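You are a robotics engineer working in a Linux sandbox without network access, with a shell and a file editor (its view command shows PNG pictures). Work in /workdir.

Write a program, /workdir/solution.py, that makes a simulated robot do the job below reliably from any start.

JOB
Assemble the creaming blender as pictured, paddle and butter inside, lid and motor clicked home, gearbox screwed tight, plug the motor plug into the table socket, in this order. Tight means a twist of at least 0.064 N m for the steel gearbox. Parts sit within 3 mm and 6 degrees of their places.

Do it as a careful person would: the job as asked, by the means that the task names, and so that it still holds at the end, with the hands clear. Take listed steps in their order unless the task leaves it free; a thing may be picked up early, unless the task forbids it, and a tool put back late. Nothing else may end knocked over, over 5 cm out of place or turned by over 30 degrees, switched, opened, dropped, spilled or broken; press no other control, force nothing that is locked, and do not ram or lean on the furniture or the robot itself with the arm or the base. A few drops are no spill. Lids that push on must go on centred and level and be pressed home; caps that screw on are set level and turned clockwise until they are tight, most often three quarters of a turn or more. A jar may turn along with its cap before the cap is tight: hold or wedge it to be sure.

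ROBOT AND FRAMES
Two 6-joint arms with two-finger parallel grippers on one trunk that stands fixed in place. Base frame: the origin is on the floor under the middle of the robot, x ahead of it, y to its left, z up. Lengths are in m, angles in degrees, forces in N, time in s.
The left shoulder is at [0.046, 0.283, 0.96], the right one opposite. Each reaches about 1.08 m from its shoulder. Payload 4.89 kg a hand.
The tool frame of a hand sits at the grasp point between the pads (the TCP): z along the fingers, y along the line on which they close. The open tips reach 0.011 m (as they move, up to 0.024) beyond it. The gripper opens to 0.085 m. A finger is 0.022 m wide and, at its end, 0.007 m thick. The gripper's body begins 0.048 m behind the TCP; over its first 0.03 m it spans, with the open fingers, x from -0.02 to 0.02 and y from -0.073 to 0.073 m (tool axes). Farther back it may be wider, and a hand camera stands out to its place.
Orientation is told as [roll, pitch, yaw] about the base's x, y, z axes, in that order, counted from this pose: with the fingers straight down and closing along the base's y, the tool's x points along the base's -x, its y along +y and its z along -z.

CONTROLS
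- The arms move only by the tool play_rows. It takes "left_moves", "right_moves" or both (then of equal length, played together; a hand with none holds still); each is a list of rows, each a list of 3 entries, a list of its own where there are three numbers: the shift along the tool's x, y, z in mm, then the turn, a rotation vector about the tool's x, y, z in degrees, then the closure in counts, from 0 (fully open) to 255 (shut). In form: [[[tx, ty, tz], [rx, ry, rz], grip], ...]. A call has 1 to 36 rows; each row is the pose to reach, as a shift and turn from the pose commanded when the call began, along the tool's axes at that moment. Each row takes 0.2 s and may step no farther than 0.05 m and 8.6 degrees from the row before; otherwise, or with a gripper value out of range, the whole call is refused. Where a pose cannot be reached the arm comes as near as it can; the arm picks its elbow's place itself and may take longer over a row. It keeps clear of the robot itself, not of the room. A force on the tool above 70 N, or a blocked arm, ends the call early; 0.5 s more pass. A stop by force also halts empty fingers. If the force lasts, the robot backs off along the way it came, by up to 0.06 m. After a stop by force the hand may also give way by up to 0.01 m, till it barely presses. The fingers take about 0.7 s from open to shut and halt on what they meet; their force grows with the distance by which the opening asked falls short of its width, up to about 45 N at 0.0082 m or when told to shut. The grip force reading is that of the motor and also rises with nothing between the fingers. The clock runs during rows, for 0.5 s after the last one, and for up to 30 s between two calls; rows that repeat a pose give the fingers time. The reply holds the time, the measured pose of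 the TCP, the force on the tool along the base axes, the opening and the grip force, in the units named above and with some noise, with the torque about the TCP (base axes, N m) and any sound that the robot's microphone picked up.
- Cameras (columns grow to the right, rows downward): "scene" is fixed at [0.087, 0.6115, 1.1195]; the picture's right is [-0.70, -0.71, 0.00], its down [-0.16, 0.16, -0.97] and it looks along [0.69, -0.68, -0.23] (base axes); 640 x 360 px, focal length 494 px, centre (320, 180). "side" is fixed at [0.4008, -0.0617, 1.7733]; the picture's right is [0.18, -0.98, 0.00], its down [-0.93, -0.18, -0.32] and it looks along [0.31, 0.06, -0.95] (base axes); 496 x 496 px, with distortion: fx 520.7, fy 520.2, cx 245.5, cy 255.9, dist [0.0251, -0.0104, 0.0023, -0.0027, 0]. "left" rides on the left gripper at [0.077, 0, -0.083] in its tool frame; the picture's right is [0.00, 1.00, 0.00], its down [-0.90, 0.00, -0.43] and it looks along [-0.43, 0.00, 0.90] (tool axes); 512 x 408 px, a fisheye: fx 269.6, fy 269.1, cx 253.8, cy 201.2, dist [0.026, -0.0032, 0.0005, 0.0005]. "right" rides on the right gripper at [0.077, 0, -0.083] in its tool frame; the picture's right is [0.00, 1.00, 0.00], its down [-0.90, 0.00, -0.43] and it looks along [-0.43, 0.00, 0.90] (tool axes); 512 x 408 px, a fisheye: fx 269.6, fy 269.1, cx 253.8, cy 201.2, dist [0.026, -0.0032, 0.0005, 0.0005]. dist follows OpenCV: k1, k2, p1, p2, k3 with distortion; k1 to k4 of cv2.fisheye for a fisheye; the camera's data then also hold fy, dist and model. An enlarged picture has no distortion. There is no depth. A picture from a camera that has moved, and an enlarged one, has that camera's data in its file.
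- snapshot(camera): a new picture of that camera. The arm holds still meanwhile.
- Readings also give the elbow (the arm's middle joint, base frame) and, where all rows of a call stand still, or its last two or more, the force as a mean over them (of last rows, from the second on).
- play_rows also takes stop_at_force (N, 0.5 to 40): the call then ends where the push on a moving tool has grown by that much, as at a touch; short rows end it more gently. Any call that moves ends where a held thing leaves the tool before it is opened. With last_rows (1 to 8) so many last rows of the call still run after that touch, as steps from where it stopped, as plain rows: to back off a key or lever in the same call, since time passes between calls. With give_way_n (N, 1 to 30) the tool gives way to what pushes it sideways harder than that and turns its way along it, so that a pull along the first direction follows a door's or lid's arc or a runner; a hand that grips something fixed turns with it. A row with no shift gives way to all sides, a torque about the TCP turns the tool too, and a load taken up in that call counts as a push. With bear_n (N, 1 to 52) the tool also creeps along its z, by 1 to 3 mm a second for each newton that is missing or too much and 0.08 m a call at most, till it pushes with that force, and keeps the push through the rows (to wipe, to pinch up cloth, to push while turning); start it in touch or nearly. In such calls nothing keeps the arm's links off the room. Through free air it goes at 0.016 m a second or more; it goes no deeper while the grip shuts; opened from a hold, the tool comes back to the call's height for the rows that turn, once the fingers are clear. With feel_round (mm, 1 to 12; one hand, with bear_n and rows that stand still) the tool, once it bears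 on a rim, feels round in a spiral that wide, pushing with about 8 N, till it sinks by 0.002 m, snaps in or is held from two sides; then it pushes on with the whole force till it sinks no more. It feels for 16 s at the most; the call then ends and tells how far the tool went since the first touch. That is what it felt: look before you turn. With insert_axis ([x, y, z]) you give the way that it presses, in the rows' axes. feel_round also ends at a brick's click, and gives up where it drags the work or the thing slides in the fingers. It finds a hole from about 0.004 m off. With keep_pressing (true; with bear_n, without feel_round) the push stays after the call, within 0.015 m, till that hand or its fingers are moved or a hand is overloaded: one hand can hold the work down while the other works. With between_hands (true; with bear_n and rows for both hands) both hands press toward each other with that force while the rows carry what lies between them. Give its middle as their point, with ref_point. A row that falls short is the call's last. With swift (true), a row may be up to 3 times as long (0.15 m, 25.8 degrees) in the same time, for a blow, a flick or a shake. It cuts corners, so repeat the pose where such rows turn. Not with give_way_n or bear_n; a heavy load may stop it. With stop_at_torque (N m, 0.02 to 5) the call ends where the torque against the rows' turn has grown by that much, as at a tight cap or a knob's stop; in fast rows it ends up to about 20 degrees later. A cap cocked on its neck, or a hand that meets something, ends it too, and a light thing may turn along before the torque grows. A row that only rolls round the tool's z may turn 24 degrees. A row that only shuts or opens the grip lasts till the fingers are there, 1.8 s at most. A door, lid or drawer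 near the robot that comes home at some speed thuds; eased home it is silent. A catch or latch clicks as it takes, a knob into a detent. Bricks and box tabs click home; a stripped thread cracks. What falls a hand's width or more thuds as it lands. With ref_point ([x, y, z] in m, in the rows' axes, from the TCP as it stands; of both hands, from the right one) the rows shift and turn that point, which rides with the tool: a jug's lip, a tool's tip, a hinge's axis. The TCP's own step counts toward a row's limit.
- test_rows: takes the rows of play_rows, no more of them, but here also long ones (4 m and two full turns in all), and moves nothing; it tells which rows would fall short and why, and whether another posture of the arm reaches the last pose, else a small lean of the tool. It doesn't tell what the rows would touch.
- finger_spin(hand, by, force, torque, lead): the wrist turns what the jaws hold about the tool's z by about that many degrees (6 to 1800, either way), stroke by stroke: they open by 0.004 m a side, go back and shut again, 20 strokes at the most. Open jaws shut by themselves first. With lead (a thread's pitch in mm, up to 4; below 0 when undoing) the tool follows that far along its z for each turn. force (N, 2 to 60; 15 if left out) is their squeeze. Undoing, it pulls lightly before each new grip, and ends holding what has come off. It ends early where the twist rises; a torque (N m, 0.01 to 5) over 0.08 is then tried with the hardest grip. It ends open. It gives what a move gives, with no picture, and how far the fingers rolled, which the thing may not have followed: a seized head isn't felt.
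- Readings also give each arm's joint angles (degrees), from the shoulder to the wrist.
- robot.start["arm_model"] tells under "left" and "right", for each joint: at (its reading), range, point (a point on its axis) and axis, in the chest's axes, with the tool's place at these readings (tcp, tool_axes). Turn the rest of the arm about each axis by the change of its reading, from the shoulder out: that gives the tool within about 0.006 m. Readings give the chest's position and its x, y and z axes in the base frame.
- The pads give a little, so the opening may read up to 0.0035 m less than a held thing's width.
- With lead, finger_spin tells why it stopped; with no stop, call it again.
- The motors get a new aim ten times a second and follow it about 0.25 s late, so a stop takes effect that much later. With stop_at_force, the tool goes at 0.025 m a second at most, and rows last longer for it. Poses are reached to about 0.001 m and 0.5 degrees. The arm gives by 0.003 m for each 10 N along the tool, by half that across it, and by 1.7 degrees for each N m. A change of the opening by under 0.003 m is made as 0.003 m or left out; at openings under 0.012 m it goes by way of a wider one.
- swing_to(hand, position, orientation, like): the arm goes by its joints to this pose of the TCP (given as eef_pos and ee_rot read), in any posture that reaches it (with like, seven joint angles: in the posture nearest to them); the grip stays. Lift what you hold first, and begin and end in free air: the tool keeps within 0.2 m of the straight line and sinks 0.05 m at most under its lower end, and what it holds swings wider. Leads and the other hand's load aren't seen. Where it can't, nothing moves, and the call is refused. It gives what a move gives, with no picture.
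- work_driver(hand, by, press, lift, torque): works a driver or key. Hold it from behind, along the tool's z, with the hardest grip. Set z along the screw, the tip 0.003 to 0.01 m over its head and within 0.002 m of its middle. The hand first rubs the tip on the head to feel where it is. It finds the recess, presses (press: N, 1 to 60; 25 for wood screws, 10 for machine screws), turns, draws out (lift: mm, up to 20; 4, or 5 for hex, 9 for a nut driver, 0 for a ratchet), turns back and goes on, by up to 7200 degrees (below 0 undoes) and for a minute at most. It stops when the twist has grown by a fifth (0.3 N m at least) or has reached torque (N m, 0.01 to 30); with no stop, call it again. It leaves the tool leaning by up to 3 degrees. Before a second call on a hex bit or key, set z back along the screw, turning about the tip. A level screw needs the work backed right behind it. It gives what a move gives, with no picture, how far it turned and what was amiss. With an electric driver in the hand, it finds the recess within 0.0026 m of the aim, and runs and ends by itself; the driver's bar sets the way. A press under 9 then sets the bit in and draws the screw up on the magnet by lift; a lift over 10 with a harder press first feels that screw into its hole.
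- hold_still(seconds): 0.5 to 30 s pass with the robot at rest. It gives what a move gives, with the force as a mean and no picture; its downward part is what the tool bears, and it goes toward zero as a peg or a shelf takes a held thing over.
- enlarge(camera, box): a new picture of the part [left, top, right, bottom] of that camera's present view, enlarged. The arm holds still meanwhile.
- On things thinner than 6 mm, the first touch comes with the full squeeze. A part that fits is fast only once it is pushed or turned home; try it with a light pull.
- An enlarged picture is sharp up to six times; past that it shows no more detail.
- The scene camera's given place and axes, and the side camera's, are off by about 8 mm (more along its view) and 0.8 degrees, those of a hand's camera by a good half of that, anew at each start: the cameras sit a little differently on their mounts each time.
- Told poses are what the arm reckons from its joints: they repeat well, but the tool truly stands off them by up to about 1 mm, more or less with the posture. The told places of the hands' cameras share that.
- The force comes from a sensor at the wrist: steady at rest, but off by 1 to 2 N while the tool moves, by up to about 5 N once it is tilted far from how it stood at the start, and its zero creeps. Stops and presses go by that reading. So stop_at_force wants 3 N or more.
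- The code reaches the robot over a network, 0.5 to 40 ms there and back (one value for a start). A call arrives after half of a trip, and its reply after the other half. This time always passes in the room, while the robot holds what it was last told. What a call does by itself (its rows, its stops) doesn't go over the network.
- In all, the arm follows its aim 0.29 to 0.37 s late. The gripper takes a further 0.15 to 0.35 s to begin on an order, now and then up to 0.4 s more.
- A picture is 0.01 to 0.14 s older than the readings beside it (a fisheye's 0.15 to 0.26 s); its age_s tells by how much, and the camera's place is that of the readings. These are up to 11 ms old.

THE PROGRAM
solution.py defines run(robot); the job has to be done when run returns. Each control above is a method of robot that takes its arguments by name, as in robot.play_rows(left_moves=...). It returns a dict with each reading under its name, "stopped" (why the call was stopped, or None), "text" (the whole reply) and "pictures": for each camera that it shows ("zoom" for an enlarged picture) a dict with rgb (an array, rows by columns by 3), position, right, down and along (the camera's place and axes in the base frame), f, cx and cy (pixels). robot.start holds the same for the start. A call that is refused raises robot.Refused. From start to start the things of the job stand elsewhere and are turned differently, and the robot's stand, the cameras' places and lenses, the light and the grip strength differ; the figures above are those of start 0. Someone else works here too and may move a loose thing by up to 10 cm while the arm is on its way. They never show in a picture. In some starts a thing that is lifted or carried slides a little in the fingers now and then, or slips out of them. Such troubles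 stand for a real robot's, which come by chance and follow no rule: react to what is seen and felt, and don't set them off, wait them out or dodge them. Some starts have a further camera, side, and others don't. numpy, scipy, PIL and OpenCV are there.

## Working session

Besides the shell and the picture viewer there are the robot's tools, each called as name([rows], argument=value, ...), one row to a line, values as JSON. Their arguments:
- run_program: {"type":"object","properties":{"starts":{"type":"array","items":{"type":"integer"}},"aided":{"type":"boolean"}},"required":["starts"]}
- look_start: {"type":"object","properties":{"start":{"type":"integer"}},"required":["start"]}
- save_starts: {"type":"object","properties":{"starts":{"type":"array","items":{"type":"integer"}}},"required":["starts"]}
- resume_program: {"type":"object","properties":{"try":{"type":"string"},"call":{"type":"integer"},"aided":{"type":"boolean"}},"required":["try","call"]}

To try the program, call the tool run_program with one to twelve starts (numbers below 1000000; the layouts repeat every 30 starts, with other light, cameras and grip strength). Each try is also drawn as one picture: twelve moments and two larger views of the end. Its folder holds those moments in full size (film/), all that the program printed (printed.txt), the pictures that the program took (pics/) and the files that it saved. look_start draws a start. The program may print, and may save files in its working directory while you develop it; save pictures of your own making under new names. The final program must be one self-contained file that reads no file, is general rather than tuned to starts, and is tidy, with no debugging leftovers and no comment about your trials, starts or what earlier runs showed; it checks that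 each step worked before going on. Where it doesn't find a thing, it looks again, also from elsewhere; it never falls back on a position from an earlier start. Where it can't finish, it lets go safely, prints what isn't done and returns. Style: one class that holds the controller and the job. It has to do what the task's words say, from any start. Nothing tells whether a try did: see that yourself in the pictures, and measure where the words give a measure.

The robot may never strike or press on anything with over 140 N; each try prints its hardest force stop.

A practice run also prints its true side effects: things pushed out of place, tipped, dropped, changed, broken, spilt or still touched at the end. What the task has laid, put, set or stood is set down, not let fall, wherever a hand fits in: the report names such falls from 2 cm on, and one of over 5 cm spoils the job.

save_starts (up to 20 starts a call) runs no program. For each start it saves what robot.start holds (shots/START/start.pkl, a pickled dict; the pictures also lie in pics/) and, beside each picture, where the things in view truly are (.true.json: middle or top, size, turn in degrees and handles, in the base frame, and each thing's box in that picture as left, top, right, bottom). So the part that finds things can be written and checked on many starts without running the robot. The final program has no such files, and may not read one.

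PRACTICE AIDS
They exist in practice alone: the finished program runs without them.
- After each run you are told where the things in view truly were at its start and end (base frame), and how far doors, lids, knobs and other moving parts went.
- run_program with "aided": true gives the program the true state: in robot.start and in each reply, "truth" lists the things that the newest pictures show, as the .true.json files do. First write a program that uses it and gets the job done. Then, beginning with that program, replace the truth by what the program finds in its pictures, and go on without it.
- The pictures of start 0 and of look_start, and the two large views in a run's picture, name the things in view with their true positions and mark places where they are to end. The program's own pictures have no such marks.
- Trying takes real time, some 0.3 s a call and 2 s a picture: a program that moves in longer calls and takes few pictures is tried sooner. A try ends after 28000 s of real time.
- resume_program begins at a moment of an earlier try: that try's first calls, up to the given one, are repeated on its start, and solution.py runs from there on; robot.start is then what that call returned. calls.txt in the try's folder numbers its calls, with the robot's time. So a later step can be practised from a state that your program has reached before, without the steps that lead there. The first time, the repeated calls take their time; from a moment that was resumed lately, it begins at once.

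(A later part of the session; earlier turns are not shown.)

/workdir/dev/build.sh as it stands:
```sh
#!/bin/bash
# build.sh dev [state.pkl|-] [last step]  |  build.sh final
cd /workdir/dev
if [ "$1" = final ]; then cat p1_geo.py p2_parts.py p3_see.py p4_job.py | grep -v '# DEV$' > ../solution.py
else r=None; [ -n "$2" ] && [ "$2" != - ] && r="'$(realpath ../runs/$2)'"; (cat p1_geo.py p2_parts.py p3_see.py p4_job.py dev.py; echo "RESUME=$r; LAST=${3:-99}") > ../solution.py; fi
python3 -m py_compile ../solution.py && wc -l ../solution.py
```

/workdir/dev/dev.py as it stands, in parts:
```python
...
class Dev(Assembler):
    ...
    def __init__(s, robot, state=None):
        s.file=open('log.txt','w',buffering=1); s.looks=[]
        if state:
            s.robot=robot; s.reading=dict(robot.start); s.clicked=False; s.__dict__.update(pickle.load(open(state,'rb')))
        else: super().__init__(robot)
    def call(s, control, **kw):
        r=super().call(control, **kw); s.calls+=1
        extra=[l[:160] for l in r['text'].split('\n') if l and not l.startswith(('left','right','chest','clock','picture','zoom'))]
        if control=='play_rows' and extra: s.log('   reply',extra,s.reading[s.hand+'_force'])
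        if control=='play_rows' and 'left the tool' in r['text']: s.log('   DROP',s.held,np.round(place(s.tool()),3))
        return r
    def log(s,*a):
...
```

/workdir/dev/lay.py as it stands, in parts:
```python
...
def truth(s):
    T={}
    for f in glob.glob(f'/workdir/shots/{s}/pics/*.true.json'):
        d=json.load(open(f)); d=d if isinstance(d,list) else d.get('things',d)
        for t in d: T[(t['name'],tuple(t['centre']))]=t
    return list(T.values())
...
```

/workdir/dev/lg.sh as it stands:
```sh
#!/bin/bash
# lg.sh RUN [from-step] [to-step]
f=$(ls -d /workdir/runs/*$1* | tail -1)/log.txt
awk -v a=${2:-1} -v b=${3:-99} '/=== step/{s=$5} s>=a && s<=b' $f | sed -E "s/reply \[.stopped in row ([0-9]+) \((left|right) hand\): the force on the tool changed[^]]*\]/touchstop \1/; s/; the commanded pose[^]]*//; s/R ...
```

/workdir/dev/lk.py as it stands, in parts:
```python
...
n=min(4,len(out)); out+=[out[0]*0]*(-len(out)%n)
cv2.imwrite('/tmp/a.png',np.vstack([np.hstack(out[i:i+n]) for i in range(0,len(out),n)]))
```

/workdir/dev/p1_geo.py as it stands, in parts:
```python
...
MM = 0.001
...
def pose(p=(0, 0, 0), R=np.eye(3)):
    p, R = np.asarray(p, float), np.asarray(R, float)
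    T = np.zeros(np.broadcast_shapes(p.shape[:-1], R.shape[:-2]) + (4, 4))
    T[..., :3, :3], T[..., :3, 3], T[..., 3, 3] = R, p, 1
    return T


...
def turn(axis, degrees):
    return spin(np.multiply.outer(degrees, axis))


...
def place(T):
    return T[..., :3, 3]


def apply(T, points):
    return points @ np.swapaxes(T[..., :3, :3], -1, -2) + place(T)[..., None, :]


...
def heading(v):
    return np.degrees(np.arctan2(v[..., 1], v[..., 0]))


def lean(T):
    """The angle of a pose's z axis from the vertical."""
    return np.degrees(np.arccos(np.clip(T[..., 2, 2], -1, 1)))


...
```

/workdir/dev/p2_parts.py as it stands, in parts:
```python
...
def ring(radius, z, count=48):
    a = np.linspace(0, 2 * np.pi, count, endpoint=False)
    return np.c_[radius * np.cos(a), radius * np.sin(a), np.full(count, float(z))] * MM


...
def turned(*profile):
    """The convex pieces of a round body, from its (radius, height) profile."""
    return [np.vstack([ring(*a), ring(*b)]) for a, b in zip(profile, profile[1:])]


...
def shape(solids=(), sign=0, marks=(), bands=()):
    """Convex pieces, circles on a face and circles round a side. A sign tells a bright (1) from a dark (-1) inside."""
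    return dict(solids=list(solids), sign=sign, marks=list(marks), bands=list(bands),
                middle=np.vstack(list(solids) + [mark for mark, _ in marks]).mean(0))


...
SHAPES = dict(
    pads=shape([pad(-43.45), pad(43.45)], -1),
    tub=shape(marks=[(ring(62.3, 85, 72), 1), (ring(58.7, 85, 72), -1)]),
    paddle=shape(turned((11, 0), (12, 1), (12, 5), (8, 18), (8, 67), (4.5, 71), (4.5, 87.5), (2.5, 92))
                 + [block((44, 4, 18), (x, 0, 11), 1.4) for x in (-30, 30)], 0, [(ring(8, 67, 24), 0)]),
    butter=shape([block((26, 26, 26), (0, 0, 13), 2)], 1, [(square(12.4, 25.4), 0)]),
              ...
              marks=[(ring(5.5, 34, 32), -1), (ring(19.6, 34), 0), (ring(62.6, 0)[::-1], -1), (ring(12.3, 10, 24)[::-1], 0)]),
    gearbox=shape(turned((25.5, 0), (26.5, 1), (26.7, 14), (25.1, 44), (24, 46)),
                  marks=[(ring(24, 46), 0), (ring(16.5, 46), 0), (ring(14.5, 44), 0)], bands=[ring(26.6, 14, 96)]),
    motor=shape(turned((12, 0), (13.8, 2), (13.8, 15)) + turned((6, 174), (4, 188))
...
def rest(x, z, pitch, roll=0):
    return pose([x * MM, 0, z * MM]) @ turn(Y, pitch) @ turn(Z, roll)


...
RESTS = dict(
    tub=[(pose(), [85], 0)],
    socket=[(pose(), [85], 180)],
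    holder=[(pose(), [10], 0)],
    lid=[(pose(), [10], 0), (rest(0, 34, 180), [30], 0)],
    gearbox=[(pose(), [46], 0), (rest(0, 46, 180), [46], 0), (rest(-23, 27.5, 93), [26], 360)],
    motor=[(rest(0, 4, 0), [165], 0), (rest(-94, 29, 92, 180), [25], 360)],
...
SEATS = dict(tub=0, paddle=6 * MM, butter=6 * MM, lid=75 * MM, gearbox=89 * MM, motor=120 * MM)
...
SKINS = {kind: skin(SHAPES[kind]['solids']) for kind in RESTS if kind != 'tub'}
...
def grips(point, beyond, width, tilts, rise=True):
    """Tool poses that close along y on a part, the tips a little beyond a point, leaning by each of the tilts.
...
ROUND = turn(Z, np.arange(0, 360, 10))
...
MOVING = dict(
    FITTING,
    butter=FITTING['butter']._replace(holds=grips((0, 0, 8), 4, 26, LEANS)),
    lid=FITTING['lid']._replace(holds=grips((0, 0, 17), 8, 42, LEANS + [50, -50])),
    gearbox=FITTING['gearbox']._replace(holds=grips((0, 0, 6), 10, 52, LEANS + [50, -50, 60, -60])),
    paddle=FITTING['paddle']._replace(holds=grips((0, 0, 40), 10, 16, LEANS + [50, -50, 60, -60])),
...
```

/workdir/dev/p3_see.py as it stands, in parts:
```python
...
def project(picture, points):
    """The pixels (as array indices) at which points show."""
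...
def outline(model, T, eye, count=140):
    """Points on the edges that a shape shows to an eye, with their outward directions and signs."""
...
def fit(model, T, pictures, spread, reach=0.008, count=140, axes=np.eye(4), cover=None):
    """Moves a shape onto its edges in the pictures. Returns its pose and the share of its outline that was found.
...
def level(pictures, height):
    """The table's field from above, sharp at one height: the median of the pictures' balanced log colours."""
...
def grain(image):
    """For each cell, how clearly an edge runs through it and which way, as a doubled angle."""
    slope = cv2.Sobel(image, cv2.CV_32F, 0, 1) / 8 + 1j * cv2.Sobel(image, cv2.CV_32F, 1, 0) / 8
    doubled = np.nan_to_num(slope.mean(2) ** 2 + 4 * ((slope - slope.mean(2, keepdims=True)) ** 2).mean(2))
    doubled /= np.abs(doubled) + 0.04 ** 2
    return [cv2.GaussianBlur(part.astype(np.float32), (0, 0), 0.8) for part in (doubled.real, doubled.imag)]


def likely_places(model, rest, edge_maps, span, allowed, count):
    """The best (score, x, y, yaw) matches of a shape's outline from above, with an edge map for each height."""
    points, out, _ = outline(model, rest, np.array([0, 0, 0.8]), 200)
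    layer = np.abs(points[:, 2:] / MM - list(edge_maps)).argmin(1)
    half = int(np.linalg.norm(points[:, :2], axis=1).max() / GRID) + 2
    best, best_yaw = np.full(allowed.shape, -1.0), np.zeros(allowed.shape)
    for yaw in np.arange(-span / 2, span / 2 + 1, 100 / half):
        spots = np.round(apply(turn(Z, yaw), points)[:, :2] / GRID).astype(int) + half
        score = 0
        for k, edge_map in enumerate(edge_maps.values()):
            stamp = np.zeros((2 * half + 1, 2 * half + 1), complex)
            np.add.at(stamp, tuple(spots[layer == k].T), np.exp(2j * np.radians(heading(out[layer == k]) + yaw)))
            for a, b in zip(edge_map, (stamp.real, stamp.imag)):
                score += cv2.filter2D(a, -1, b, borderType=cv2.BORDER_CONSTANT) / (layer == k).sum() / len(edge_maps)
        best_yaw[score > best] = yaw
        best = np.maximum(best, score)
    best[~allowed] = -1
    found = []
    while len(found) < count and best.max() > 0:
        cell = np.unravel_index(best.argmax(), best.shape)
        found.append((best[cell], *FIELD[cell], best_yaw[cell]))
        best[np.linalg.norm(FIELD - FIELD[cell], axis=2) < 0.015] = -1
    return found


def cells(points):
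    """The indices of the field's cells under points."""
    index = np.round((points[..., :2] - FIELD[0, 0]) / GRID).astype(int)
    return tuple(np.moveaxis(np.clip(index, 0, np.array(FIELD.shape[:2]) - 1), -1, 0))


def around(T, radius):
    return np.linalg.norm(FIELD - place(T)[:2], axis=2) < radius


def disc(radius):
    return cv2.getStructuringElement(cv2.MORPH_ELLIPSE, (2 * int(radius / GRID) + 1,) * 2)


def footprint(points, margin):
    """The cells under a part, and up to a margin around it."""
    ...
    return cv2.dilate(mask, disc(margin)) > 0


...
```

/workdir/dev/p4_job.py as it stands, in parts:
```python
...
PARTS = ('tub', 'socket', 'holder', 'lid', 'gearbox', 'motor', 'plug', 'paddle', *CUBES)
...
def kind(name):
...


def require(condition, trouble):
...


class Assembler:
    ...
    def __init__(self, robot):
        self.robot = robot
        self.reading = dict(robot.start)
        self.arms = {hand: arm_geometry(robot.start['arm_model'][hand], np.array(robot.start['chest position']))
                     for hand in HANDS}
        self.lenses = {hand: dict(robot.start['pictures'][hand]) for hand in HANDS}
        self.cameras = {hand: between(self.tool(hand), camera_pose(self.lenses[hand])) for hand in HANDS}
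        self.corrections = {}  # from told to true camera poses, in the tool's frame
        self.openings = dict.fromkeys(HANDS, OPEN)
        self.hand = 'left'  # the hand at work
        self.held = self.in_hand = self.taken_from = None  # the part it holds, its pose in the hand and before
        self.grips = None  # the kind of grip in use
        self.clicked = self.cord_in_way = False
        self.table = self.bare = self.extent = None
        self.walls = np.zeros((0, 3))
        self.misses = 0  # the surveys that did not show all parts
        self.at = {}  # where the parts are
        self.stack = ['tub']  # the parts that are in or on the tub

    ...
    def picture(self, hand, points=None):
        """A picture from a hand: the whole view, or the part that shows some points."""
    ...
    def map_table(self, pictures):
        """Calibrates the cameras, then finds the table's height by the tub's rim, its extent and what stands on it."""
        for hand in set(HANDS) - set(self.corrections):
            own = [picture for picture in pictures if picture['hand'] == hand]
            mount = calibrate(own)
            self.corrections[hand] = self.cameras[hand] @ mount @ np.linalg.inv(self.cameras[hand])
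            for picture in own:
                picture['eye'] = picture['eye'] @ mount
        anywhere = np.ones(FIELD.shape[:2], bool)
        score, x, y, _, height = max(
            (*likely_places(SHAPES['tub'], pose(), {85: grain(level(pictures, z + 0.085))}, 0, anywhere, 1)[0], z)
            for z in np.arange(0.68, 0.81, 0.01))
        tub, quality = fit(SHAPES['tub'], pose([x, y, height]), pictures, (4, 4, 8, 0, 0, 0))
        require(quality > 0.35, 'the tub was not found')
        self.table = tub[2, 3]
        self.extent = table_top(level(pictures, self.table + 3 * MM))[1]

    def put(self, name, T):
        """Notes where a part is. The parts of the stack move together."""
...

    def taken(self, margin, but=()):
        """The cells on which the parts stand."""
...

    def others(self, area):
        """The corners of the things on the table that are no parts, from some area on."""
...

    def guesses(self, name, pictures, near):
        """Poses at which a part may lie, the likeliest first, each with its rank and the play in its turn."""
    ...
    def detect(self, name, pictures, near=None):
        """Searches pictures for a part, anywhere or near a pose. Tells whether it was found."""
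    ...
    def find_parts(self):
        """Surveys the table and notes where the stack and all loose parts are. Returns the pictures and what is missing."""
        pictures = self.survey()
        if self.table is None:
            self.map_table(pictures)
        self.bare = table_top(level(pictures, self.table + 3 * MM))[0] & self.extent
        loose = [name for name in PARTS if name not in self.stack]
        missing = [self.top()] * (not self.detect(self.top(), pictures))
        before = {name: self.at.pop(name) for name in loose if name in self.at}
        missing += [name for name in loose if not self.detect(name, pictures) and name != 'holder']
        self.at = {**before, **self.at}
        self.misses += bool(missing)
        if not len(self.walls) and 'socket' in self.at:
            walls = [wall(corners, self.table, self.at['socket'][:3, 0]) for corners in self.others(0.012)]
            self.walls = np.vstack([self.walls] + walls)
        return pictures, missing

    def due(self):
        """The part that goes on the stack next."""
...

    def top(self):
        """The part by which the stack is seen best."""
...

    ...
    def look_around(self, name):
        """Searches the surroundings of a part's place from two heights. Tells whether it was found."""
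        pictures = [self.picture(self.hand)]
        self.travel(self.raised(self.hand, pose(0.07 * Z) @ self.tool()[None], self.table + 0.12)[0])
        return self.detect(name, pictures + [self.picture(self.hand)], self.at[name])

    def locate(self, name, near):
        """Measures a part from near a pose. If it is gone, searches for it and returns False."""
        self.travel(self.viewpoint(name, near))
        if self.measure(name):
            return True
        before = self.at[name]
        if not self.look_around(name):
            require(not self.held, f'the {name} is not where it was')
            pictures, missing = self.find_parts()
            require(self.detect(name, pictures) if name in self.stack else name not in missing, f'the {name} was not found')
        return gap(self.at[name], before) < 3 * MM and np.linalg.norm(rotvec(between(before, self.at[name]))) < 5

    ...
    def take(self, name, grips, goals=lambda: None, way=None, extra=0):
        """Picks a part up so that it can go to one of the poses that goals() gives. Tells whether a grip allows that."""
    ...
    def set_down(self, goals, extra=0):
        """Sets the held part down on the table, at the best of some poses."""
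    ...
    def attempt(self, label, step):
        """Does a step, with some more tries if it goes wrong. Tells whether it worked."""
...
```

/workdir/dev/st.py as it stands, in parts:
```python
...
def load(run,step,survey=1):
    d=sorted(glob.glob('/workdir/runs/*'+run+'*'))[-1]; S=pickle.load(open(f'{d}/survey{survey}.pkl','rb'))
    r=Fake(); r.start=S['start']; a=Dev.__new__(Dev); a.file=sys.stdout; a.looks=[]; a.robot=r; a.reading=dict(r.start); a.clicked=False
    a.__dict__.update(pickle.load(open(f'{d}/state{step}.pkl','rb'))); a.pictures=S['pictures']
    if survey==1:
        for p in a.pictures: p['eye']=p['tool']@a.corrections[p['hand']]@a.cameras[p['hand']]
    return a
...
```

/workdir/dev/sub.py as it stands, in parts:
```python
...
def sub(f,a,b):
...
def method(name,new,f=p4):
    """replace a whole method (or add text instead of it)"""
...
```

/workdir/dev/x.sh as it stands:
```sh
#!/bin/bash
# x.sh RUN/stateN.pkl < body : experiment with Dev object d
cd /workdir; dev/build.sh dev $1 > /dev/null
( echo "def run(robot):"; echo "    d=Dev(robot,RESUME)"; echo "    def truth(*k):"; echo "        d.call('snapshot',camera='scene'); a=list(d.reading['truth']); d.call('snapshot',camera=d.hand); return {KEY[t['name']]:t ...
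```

```bash
cd /workdir; python3 - <<'E'
exec(open('/workdir/dev/sub.py').read())
sub(p2,"""shape(turned((25.5, 0), (26.5, 1), (26.7, 14), (25.1, 44), (24, 46)),
                  marks=[(ring(24, 46), 0), (ring(16.5, 46), 0), (ring(14.5, 44), 0)], bands=[ring(26.6, 14, 96)]),""",
"""shape(turned((25.8, 0), (26.5, 4), (26.7, 17), (25.1, 44), (24, 46)),
                  marks=[(ring(24, 46), 0), (ring(16.5, 46), 0), (ring(14.5, 44), 0),
                         (ring(25.8, 0)[::-1], 0), (ring(23, 0)[::-1], 0)], bands=[ring(26.6, 4.2), ring(26.6, 17)]),""")
sub(p2,"(rest(-23, 27.5, 93), [26], 360)","(rest(-23, 27.5, 93), [26, 46], 360)")
E
dev/build.sh dev; cat dev/t8.py; python3 - <<'E'
exec(open('/workdir/dev/st.py').read())
for r,st in (('021_start82',6),('022_start82',6),('018_start82',1),('018_start83',1),('018_start84',1),('018_start85',1)):
    a=load(r,st,1)
    a.at.pop('gearbox'); t=time.time(); a.detect('gearbox',a.pictures); print(place(a.at['gearbox']),time.time()-t)
E
```

```text
1585 ../solution.py
import sys; exec(open('/workdir/solution.py').read())
for s in sys.argv[1:]:
    P,st,start_=pickle.load(open(f'/tmp/cal{s}.pkl','rb'))
    class R: start=start_
    c=Dev(R); c.file=sys.stdout; c.__dict__.update(st); c.bare,c.extent=table_top(level(P,c.table+3*MM)); c.survey=lambda:P
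    t=time.time()
    try: c.find_all()
    except RuntimeError as e: print(e)
    print(s,'table',c.table,'cord',c.cord_in_way,'%.1fs'%(time.time()-t))
    for n,T in c.at.items():
        p=apply(T,np.array([CENTRE[kind(n)]])*MM)[0]; tr=[t['centre'] for t in start_['truth'] if KEY.get(t['name'])==kind(n)]
        if tr: print(n,np.round(min(((p-x) for x in tr),key=np.linalg.norm)*1e3,1),end=' ')
    print(); im=np.dstack([c.bare*255,c.extent*128,c.bare*0]).astype(np.uint8); im[cells(c.walls)]=(0,0,255); cv2.imwrite(f'/tmp/m{s}.png',im[::-1,::-1])
#129 184s detect gearbox 86 [0.33 0.32 0.3  0.29] 7 93Traceback (most recent call last):
  File "<stdin>", line 4, in <module>
KeyError: 'gearbox'
```

```bash
cd /workdir; python3 - <<'E'
exec(open('/workdir/dev/st.py').read())
a=load('021_start82',6,1); T=a.at['gearbox']
T,q=fit(SHAPES['gearbox'],T,a.pictures,(4,4,1.5,0,0,8),count=60); print(q,T)
out=[]
for p in a.pictures:
    pts,o,s=outline(SHAPES['gearbox'],T,place(p['eye']),60); c=project(p,place(T)[None])[0]
    _,q1=fit(SHAPES['gearbox'],T,[p],(0.01,0.01,0.01,0,0,0),0.001,count=60)
    M=np.array([[4,0,130-4*c[0]],[0,4,130-4*c[1]]]); im=cv2.warpAffine(p['rgb'][...,::-1].copy(),M,(260,260),flags=cv2.INTER_CUBIC); im2=im.copy()
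    for u in project(p,pts): cv2.circle(im2,tuple(np.round(M@np.r_[u,1]).astype(int)),1,(0,0,255),-1)
    cv2.putText(im2,'%.2f'%q1,(4,16),0,.5,(0,255,0),1); out.append(np.vstack([im,im2]))
cv2.imwrite('/tmp/a.png',np.vstack([np.hstack(out[:6]),np.hstack(out[6:])]))
a.at.pop('gearbox')
for rank,g,play in a.guesses('gearbox',a.pictures,None)[:45]:
    T2,q=fit(SHAPES['gearbox'],g,a.pictures,(4,4,1.5,0,0,play),count=60); c=apply(T2,np.array([[0,0,.023]]))[0]
    if q>0.22 or np.linalg.norm(c[:2]-[.82,.243])<.03: print(rank,np.round(c,3),round(lean(T2)),round(heading(T2[:3,2])),round(q,2))
E
```

```text
0.47009046332175713 [[-0.0059 -0.9937  0.1122  0.818 ]
 [-0.052   0.1123  0.9923  0.2192]
 [-0.9986  0.     -0.0523  0.7665]
 [ 0.      0.      0.      1.    ]]
0 [ 1.09  -0.01   0.762] 0 -40 0.29
0 [ 1.089 -0.01   0.762] 180 102 0.27
0 [ 0.825 -0.356  0.766] 93 92 0.25
1 [0.734 0.369 0.762] 180 -117 0.23
1 [0.731 0.372 0.766] 93 -4 0.33
1 [0.727 0.372 0.766] 93 173 0.32
3 [0.828 0.25  0.762] 0 171 0.23
3 [0.829 0.246 0.762] 180 -63 0.22
3 [ 0.809 -0.356  0.766] 93 92 0.24
4 [ 1.075 -0.011  0.762] 180 145 0.25
4 [ 0.771 -0.358  0.766] 93 88 0.25
5 [ 1.107 -0.113  0.762] 0 47 0.28
6 [ 1.103 -0.013  0.762] 180 -75 0.26
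6 [ 0.757 -0.357  0.766] 93 87 0.25
7 [ 1.098 -0.016  0.762] 0 172 0.28
7 [1.043 0.513 0.762] 180 -2 0.23
7 [ 0.791 -0.357  0.766] 93 87 0.23
8 [ 0.953 -0.097  0.762] 0 136 0.26
9 [ 0.841 -0.355  0.766] 93 88 0.25
```

View /tmp/a.png

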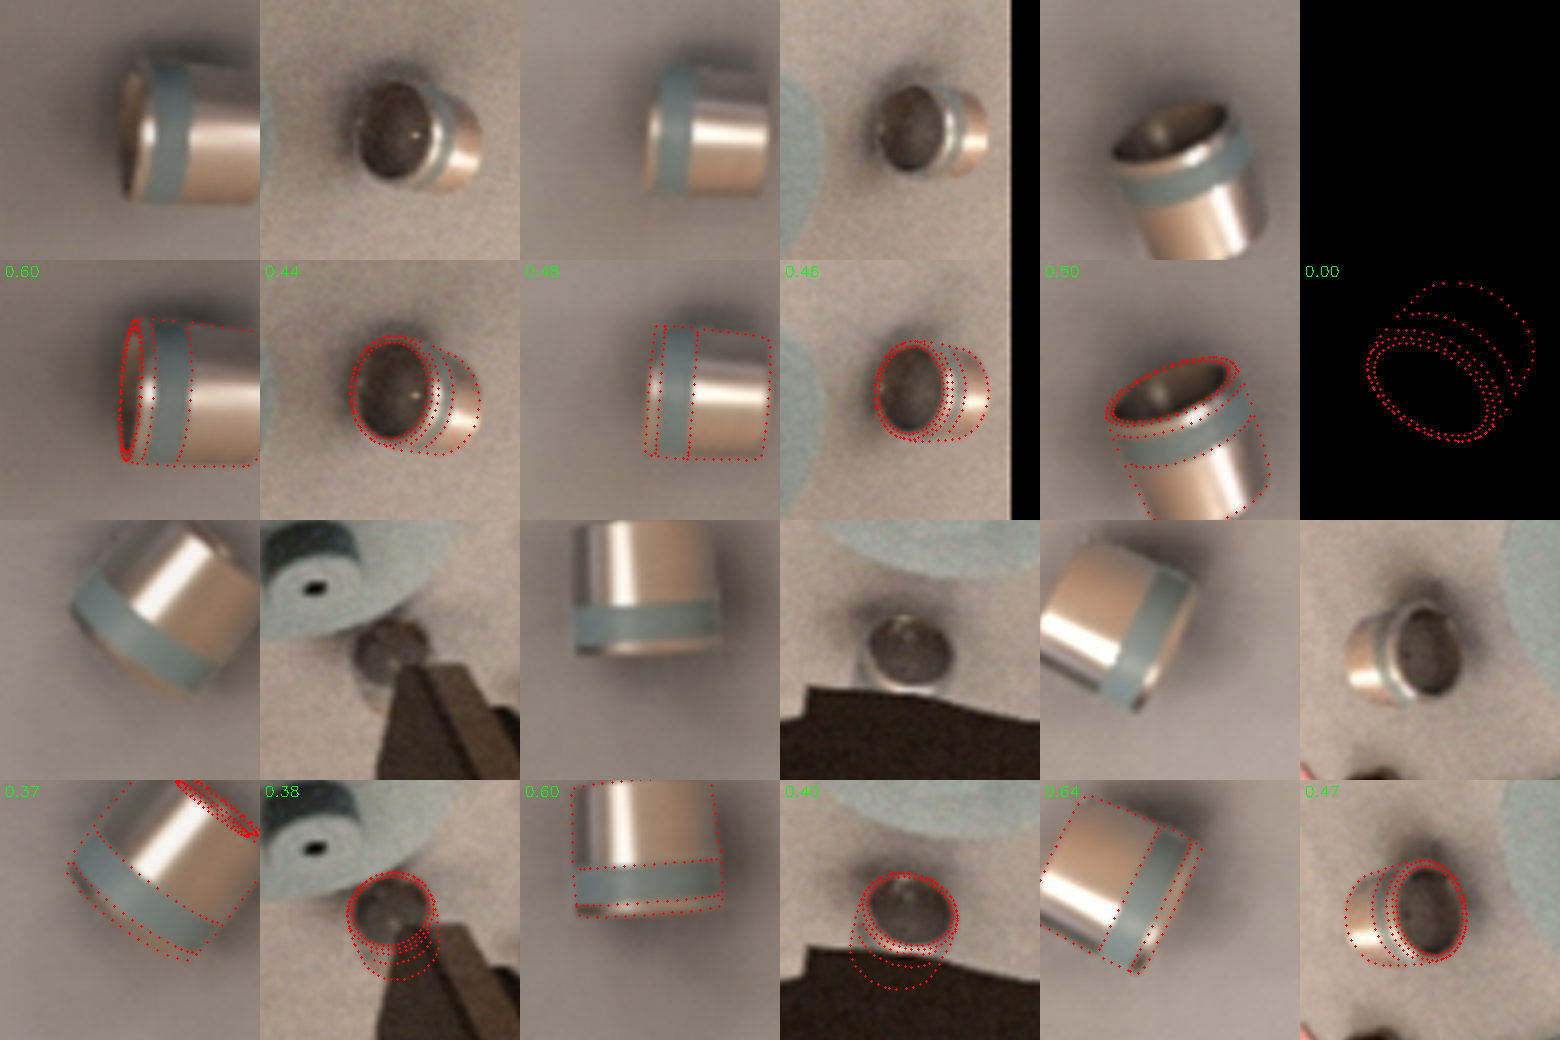

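```bash
cd /workdir; python3 - <<'E'
exec(open('/workdir/dev/st.py').read())
a=load('021_start82',6,1); a0=load('018_start82',1,1); T=a.at.pop('gearbox')
free=a.extent&~a.taken(0,['holder'])
R=RESTS['gearbox'][2][0]
ims=[]
for hs in ([26],[36],[46],[26,46]):
  for w in (0,0.8):
    em={h:[x-w*y for x,y in zip(grain(level(a.pictures,a.table+h*MM)),grain(level(a0.pictures,a.table+h*MM)))] for h in hs}
    P=likely_places(SHAPES['gearbox'],R,em,360,free,20)
    print(hs,w,'top %.2f %.2f %.2f'%(P[0][0],P[2][0],P[5][0]),[(k,round(s,2),round(x,3),round(y,3),round(yaw)) for k,(s,x,y,yaw) in enumerate(np.array(P).tolist()) if np.hypot(x-.82,y-.243)<.025])
for h in (15,26,36,46,52):
    t=level(a.pictures,a.table+h*MM); im=np.clip(np.nan_to_num(np.exp(t))*120,0,255).astype(np.uint8)[...,::-1]; g=np.hypot(*grain(t))
    i,j=cells(np.array([.82,.243])); ims.append(np.vstack([cv2.resize(x[i-30:i+30,j-30:j+30],None,fx=5,fy=5) for x in (im,np.dstack([g*255]*3).astype(np.uint8))]))
cv2.imwrite('/tmp/a.png',np.hstack(ims))
E
```

```text
[26] 0 top 0.62 0.45 0.44 []
[26] 0.8 top 0.43 0.27 0.26 [(0, 0.43, 0.828, 0.24, -6), (1, 0.31, 0.832, 0.26, -6), (2, 0.27, 0.812, 0.236, -22), (6, 0.26, 0.818, 0.252, -22), (12, 0.22, 0.822, 0.224, 125)]
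[36] 0 top 0.53 0.45 0.45 []
[36] 0.8 top 0.35 0.27 0.22 [(0, 0.35, 0.818, 0.242, -12), (2, 0.27, 0.834, 0.244, 88), (3, 0.26, 0.824, 0.262, -1), (7, 0.21, 0.816, 0.226, -33)]
[46] 0 top 0.46 0.45 0.43 []
[46] 0.8 top 0.38 0.28 0.21 [(0, 0.38, 0.814, 0.244, 94), (1, 0.32, 0.83, 0.242, 83), (3, 0.24, 0.83, 0.262, -1), (6, 0.21, 0.798, 0.244, 88)]
[26, 46] 0 top 0.47 0.46 0.45 []
[26, 46] 0.8 top 0.37 0.25 0.21 [(0, 0.37, 0.82, 0.242, 83), (2, 0.25, 0.836, 0.24, 83), (4, 0.23, 0.832, 0.26, -6), (8, 0.21, 0.804, 0.242, 99), (11, 0.2, 0.814, 0.228, -33)]
```

View /tmp/a.png

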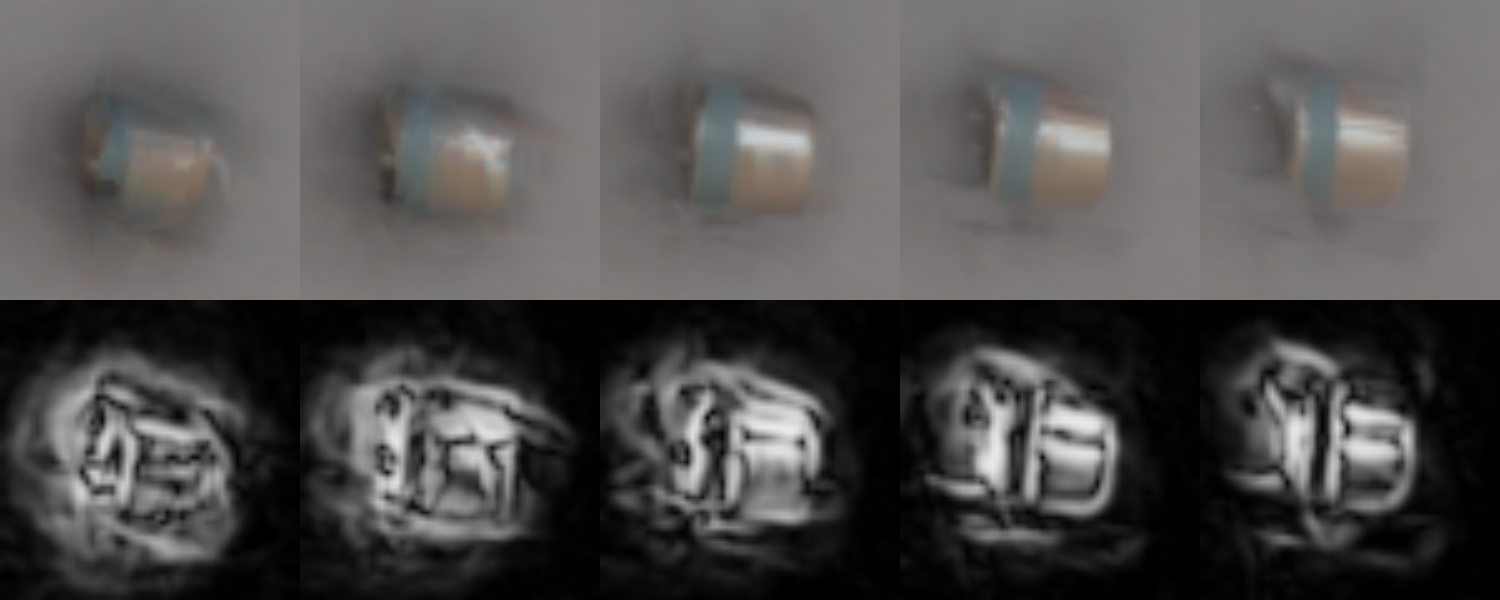

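```bash
cd /workdir; df -h . | tail -1; python3 - <<'E'
exec(open('/workdir/dev/sub.py').read())
method('guesses','''
    def guesses(self, name, pictures, last, near):
        """Poses at which a part may lie, the likeliest first, each with its rank and the play in its turn.

        A part that has left its last pose is sought where the table differs from how it first looked.
        """
        model, rests = SHAPES[kind(name)], RESTS[kind(name)]
        free = self.extent & ~self.taken(0, [name, 'holder'] + self.stack * (kind(name) == 'butter'))
        if name == 'paddle':
            free &= cv2.erode(self.extent.astype(np.uint8), disc(0.014)).astype(bool) & ~self.taken(0.012, [name])
            for corners in self.others(0.004) * (last is None):
                free &= ~footprint(corners, 0.012)
        if kind(name) == 'butter':
            tones = np.nan_to_num(level(pictures, self.table + 0.03))
            free &= (tones[..., 1] - tones[..., 2] > 0.18) & (tones[..., 1] > 0)
        searches = [(self.table, free, *rest) for rest in rests]
        if name in SEATS and 'tub' in self.at:
            seated = self.table + SEATS[name]
            if name in self.stack:
                searches = [(seated, free | self.taken(0, set(self.at) - set(self.stack)), pose(), *rests[0][1:])]
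            elif name == self.due():
                searches.append((seated, around(self.at['tub'], 0.02), pose(), *rests[0][1:]))

        def edge_map(height):
            now = grain(level(pictures, height))
            if last is None:
                return now
            return now - 0.8 * grain(level(self.first_survey, height)) * ~footprint(apply(last, SKINS[kind(name)]), 0.01)

        found = []
        for foot, allowed, rest, heights, span in searches:
            places = likely_places(model, rest, {height: edge_map(foot + height * MM) for height in heights}, span,
                                   allowed & (around(last, 0.15) if near else True), 20)
            flips = [0] if span < 360 else [0, 90, 180, 270] if name == 'gearbox' else [0, 180]
            found += [(rank, pose([x, y, foot]) @ turn(Z, yaw + flip) @ rest, 8 * (span > 0))
                      for rank, (_, x, y, yaw) in enumerate(places) for flip in flips]
        return sorted(found, key=lambda guess: guess[0])
''')
method('detect','''
    def detect(self, name, pictures, last, near=False):
        """Searches pictures for a part, anywhere or near its last pose. Tells whether it was found."""
        best, enough = (0, None), 0.45 if near else 0.36
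        qs = []  # DEV
        for rank, guess, play in self.guesses(name, pictures, last, near):
            if rank and best[0] > max(0.58 - 0.04 * rank, enough + 0.03):
                break
            T, quality = fit(SHAPES[kind(name)], guess, pictures, (4, 4, 1.5, 0, 0, play), count=140 if near else 60)
            best = max(best, (quality, T), key=lambda option: option[0])
            qs.append(quality)  # DEV
        self.log('detect', name, len(qs), np.round(sorted(qs)[::-1][:4], 2), np.argmax(qs + [0]), best[0] and round(lean(best[1])))  # DEV
        if best[0] > enough:
            self.put(name, best[1])
        return best[0] > enough
''')
sub(p4,"""        loose = [name for name in PARTS if name not in self.stack]
        missing = [self.top()] * (not self.detect(self.top(), pictures))
        before = {name: self.at.pop(name) for name in loose if name in self.at}
        missing += [name for name in loose if not self.detect(name, pictures) and name != 'holder']
        self.at = {**before, **self.at}
""","""        before, self.at = self.at, {name: T for name, T in self.at.items() if name in self.stack}
        sought = [self.top()] + [name for name in PARTS if name not in self.stack]
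        missing = [name for name in sought if not self.detect(name, pictures, before.get(name)) and name != 'holder']
        self.at = {**before, **self.at}
""")
sub(p4,"return self.detect(name, pictures + [self.picture(self.hand)], self.at[name])","return self.detect(name, pictures + [self.picture(self.hand)], self.at[name], near=True)")
sub(p4,"""            require(self.detect(name, pictures) if name in self.stack else name not in missing, f'the {name} was not found')""",
"""            found = self.detect(name, pictures, self.at[name]) if name in self.stack else name not in missing
            require(found, f'the {name} was not found')""")
sub(p4,"""        self.table = tub[2, 3]
""","""        self.table, self.first_survey = tub[2, 3], pictures
""")
sub(p4,"self.table = self.bare = self.extent = None","self.table = self.bare = self.extent = self.first_survey = None")
sub(p3,"return [cv2.GaussianBlur(part.astype(np.float32), (0, 0), 0.8) for part in (doubled.real, doubled.imag)]","return np.array([cv2.GaussianBlur(part.astype(np.float32), (0, 0), 0.8) for part in (doubled.real, doubled.imag)])")
sub(p3,"score += cv2.filter2D(a, -1, b,","score += cv2.filter2D(a, -1, b,")
D='/workdir/dev/dev.py'
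sub(D,"""s.__dict__.update(pickle.load(open(state,'rb')))
""","""s.__dict__.update(pickle.load(open(state,'rb'))); s.load_first(state)
""")
sub(D,"""    def call(s,""","""    def load_first(s,state):
        import glob
        s.first_path=getattr(s,'first_path',None) or [f for f in sorted(glob.glob('/workdir/runs/*_'+os.path.dirname(state).split('_')[-1]+'/state0.pkl')) if f.split('/')[-2]<=os.path.dirname(state).split('/')[-1]][-1].replace('state0','survey1')
        s.first_survey=pickle.load(open(s.first_path,'rb'))['pictures']
        for p in s.first_survey: p['eye']=p['tool']@s.corrections[p['hand']]@s.cameras[p['hand']]
    def call(s,""")
sub('/workdir/dev/st.py',"a.pictures=S['pictures']","a.pictures=S['pictures']; a.load_first(f'{d}/x')")
E
dev/build.sh dev; python3 - <<'E'
exec(open('/workdir/dev/st.py').read())
for r,st,sv in (('021_start82',6,1),('022_start82',6,1),('019_start82',5,1)):
    a=load(r,st,sv); a.survey=lambda:a.pictures
    for n in ('gearbox','lid'):
        if n not in a.stack: a.at[n]=load('018_start82',1,1).at[n]
    t=time.time(); print(a.find_parts()[1],time.time()-t)
E
```

```text
/dev/vda        252G  5.2G   77G   7% /
1601 ../solution.py
#129 184s detect lid 4 [0.44 0.12 0.1  0.06] 0 0
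#129 184s detect socket 4 [0.43 0.24 0.23 0.13] 0 0
#129 184s detect holder 5 [0.41 0.19 0.19 0.19] 0 0
#129 184s detect gearbox 21 [0.47 0.31 0.3  0.26] 2 93
#129 184s detect motor 3 [0.63 0.26 0.19] 1 92
#129 184s detect plug 2 [0.67 0.5 ] 0 0
[] 27.063002824783325
#163 238s detect lid 4 [0.43 0.12 0.11 0.1 ] 0 0
#163 238s detect socket 4 [0.42 0.23 0.23 0.17] 0 0
#163 238s detect holder 5 [0.41 0.2  0.18 0.18] 0 0
#163 238s detect gearbox 21 [0.5  0.42 0.37 0.28] 1 180
#163 238s detect motor 3 [0.63 0.23 0.16] 1 92
#163 238s detect plug 2 [0.67 0.49] 0 0
[] 26.906713247299194
#111 153s detect tub 1 [0.58] 0 0
#111 153s detect socket 4 [0.43 0.24 0.23 0.14] 0 0
#111 153s detect holder 4 [0.44 0.21 0.18 0.17] 0 0
#111 153s detect lid 12 [0.44 0.21 0.19 0.18] 1 180
#111 153s detect gearbox 6 [0.62 0.44 0.19 0.16] 0 0
#111 153s detect motor 3 [0.61 0.28 0.1 ] 1 92
#111 153s detect plug 2 [0.68 0.49] 0 0
[] 23.653138637542725
```

```bash
cd /workdir; dev/x.sh 018_start82/state2.pkl <<'E'
G=pose([0.82,0.25,d.table+0.016])@ROUND[::2]@turn(Y,75)@turn(Z,90)
g=MOVING['paddle']._replace(turns=ROUND[[9,27]],holds=grips((0,0,45),8,16,[40,-40,50,-50,60,-60]))
G=np.vstack([G,G@turn(Z,180)])
assert d.take('paddle',g._replace(holds=(turn(Z,90)@g.holds),turns=ROUND[[0,18]]),lambda:G)
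d.set_down(G)
d.call('hold_still',seconds=2);print(truth('paddle'), d.calls)
d.find_parts(); print(d.at['paddle'])
d.attempt('set',d.fit_paddle)
E
```

```text
(no output)
```

resume_program(try="018_start82", call=19, aided=true)

```text
start 82: the program ran to its end; ended at 170 s after 64 calls; force stops 0; side effects: none; picture: runs/023_start82/film.png
truly, at the start (base frame, m): round creaming tub middle [0.816, 0.028, 0.782], turned -87.0 degrees; creaming paddle middle [0.806, 0.231, 0.786], turned -53.0 degrees; butter cube middle [0.674, 0.262, 0.757], turned -82.0 degrees; butter cube middle [0.677, 0.208, 0.757], turned -91.0 degrees; creaming tub lid middle [0.949, 0.223, 0.757], turned -73.0 degrees; steel gearbox middle [0.671, 0.031, 0.763], turned -107.0 degrees; blender motor middle [1.003, -0.017, 0.766], turned 169.0 degrees; motor plug middle [0.711, -0.188, 0.749], turned -86.0 degrees; table socket middle [0.846, -0.245, 0.784], turned -90.0 degrees; butter plate middle [0.675, 0.235, 0.744], turned -87.0 degrees; brownie middle [0.73, 0.38, 0.752], turned -96.0 degrees
truly, at the end (base frame, m): round creaming tub middle [0.816, 0.028, 0.782], turned -87.0 degrees; creaming paddle middle [0.816, 0.028, 0.792], turned -130.0 degrees; butter cube middle [0.674, 0.262, 0.757], turned -82.0 degrees; butter cube middle [0.677, 0.208, 0.757], turned -91.0 degrees; creaming tub lid middle [0.949, 0.223, 0.757], turned -73.0 degrees; steel gearbox middle [0.671, 0.031, 0.763], turned -107.0 degrees; blender motor middle [1.003, -0.017, 0.766], turned 169.0 degrees; motor plug middle [0.711, -0.188, 0.749], turned -86.0 degrees; table socket middle [0.846, -0.245, 0.784], turned -90.0 degrees; motor holder middle [0.91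, -0.13, 0.75], turned -90.0 degrees; butter plate middle [0.675, 0.235, 0.744], turned -87.0 degrees; creaming blender leaflet middle [1.159, 0.04, 0.873], turned -90.0 degrees; motor cord middle [0.851, -0.235, 0.751]; brownie middle [0.73, 0.38, 0.752], turned -96.0 degrees; pink cake box right front ear middle [0.661, 0.551, 0.741], turned to -0.0 degrees (shut 90.0, open 0.0); pink cake box right inner wall middle [0.733, 0.474, 0.741], turned to 0.0 degrees (shut 90.0, open 0.0)
truly, parts that move: pink cake box right inner wall turns from 90 (shut) to 0 (open) degrees: 0 at the start, 0 to 0 on the way, 0 at the end; pink cake box right wall top turns from 90 (shut) to 0 (open) degrees: -0 at the start, -0 to -0 on the way, -0 at the end; pink cake box right outer wall turns from 90 (shut) to 0 (open) degrees: -0 at the start, -0 to -0 on the way, -0 at the end; pink cake box right front ear turns from 90 (shut) to 0 (open) degrees: -0 at the start, -0 to -0 on the way, -0 at the end; pink cake box right back ear turns from 90 (shut) to 0 (open) degrees: 0 at the start, 0 to 0 on the way, 0 at the end; pink cake box right lid wing turns from 90 (shut) to 0 (open) degrees: 0 at the start, 0 to 0 on the way, 0 at the end
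{'paddle': {'name': 'creaming paddle', 'centre': [0.811, 0.293, 0.749], 'size': [0.104, 0.024, 0.092], 'yaw': 10.0, 'tilt': 94, 'foot_top_z': [0.725, 0.773]}} 35
[[-0.9858 -0.0108 -0.1676  0.8197]
 [-0.1679  0.0636  0.9837  0.2444]
 [-0.      0.9979 -0.0645  0.7508]
 [ 0.      0.      0.      1.    ]]
```

```bash
cd /workdir; dev/lg.sh 023_start82 0
```

```text
#19 grip paddle 0.3 ('left', ([14., 49., 90., 167., 120., 43.]), 40)
#21 measure paddle q 0.49 moved [-1.8 -0.7 0.5] [0 0. 0.3] ERR [-1.5 -0.9 -0.8] tilt 0.0/0
#24 grasp paddle 0.016 36.1
#25 lifted [0.2, -1.4, -0.7] [0.13, -0.01, 0.16] [0 0. 1.]
#27 held paddle q 0.53 moved [-5.4 0.2 5.1] [-0.1 9.6 0.6] ERR [0.1 0.3 -5.8] tilt 84.6/75
#54 survey 12
#54 detect tub 1 [0.59] 0 0
#54 detect socket 4 [0.42 0.25 0.23 0.19] 0 0
#54 detect holder 4 [0.43 0.2 0.17 0.14] 0 0
#54 detect lid 6 [0.48 0.15 0.14 0.14] 0 0
#54 detect gearbox 6 [0.61 0.44 0.23 0.23] 0 0
#54 detect motor 3 [0.6 0.25 0.19] 1 92
#54 detect plug 2 [0.68 0.49] 0 0
#54 detect paddle 12 [0.48 0.34 0.29 0.22] 1 94
#54 detect butter 1 1 [0.59] 0 0
#54 detect butter 2 1 [0.64] 0 0
#54 === step 2 set
#54 grip paddle inf None
#54 grip paddle 0.62 ('left', ([-1., 50., 74., 125., 86., 99.]), 4)
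#56 measure paddle q 0.65 moved [-0.8 1.6 1.2] [1.7 -9.7 0.1] ERR [0.2 -1.8 0. ] tilt 93.6/94
#59 grasp paddle 0.0183 36.7
#60 lifted [-0.2, -0.2, -0.4] [0.05, -0.04, 0.0] [-0.16 0.98 -0.07]
#60 hand over 5.318115087808861 0.015823059165022198 [[0.3 0.42 -0.86]
 [0.64 -0.07 0.96]] [0.76 -0.65 -0.05]
#63 held paddle q 0.55 moved [-0.9 0.1 -1.2] [-0.2 0.4 0. ] ERR [-0.3 0.3 -0.3] tilt 21.5/22
#67 grasp paddle 0.016 36.9
#72 measure tub q 0.79 moved [0.6 1.4 0.3] [0. 0 -0.] ERR [1. 0.7 0.1] tilt 0.0/0
#74 held paddle q 0.71 moved [-0.5 0. 1.2] [0.6 0.3 0.3] ERR [0.9 1.3 -1.5] tilt 0.4/0
#74 measure tub q 0.78 moved [0. -0.1 -0.3] [0. 0. 0.] ERR [1. 0.6 -0.2] tilt 0.0/0
#77 touch paddle -0.8
#81 measure paddle q 0.71 moved [-0.5 -0.5 0.2] [0 0 -0.2] ERR [0.5 0.1 -0.5] tilt 0.0/0
#83 measure tub q 0.79 moved [0.3 0.6 -0.1] [0 0. 0.] ERR [0.8 0.7 -0.1] tilt 0.0/0
```

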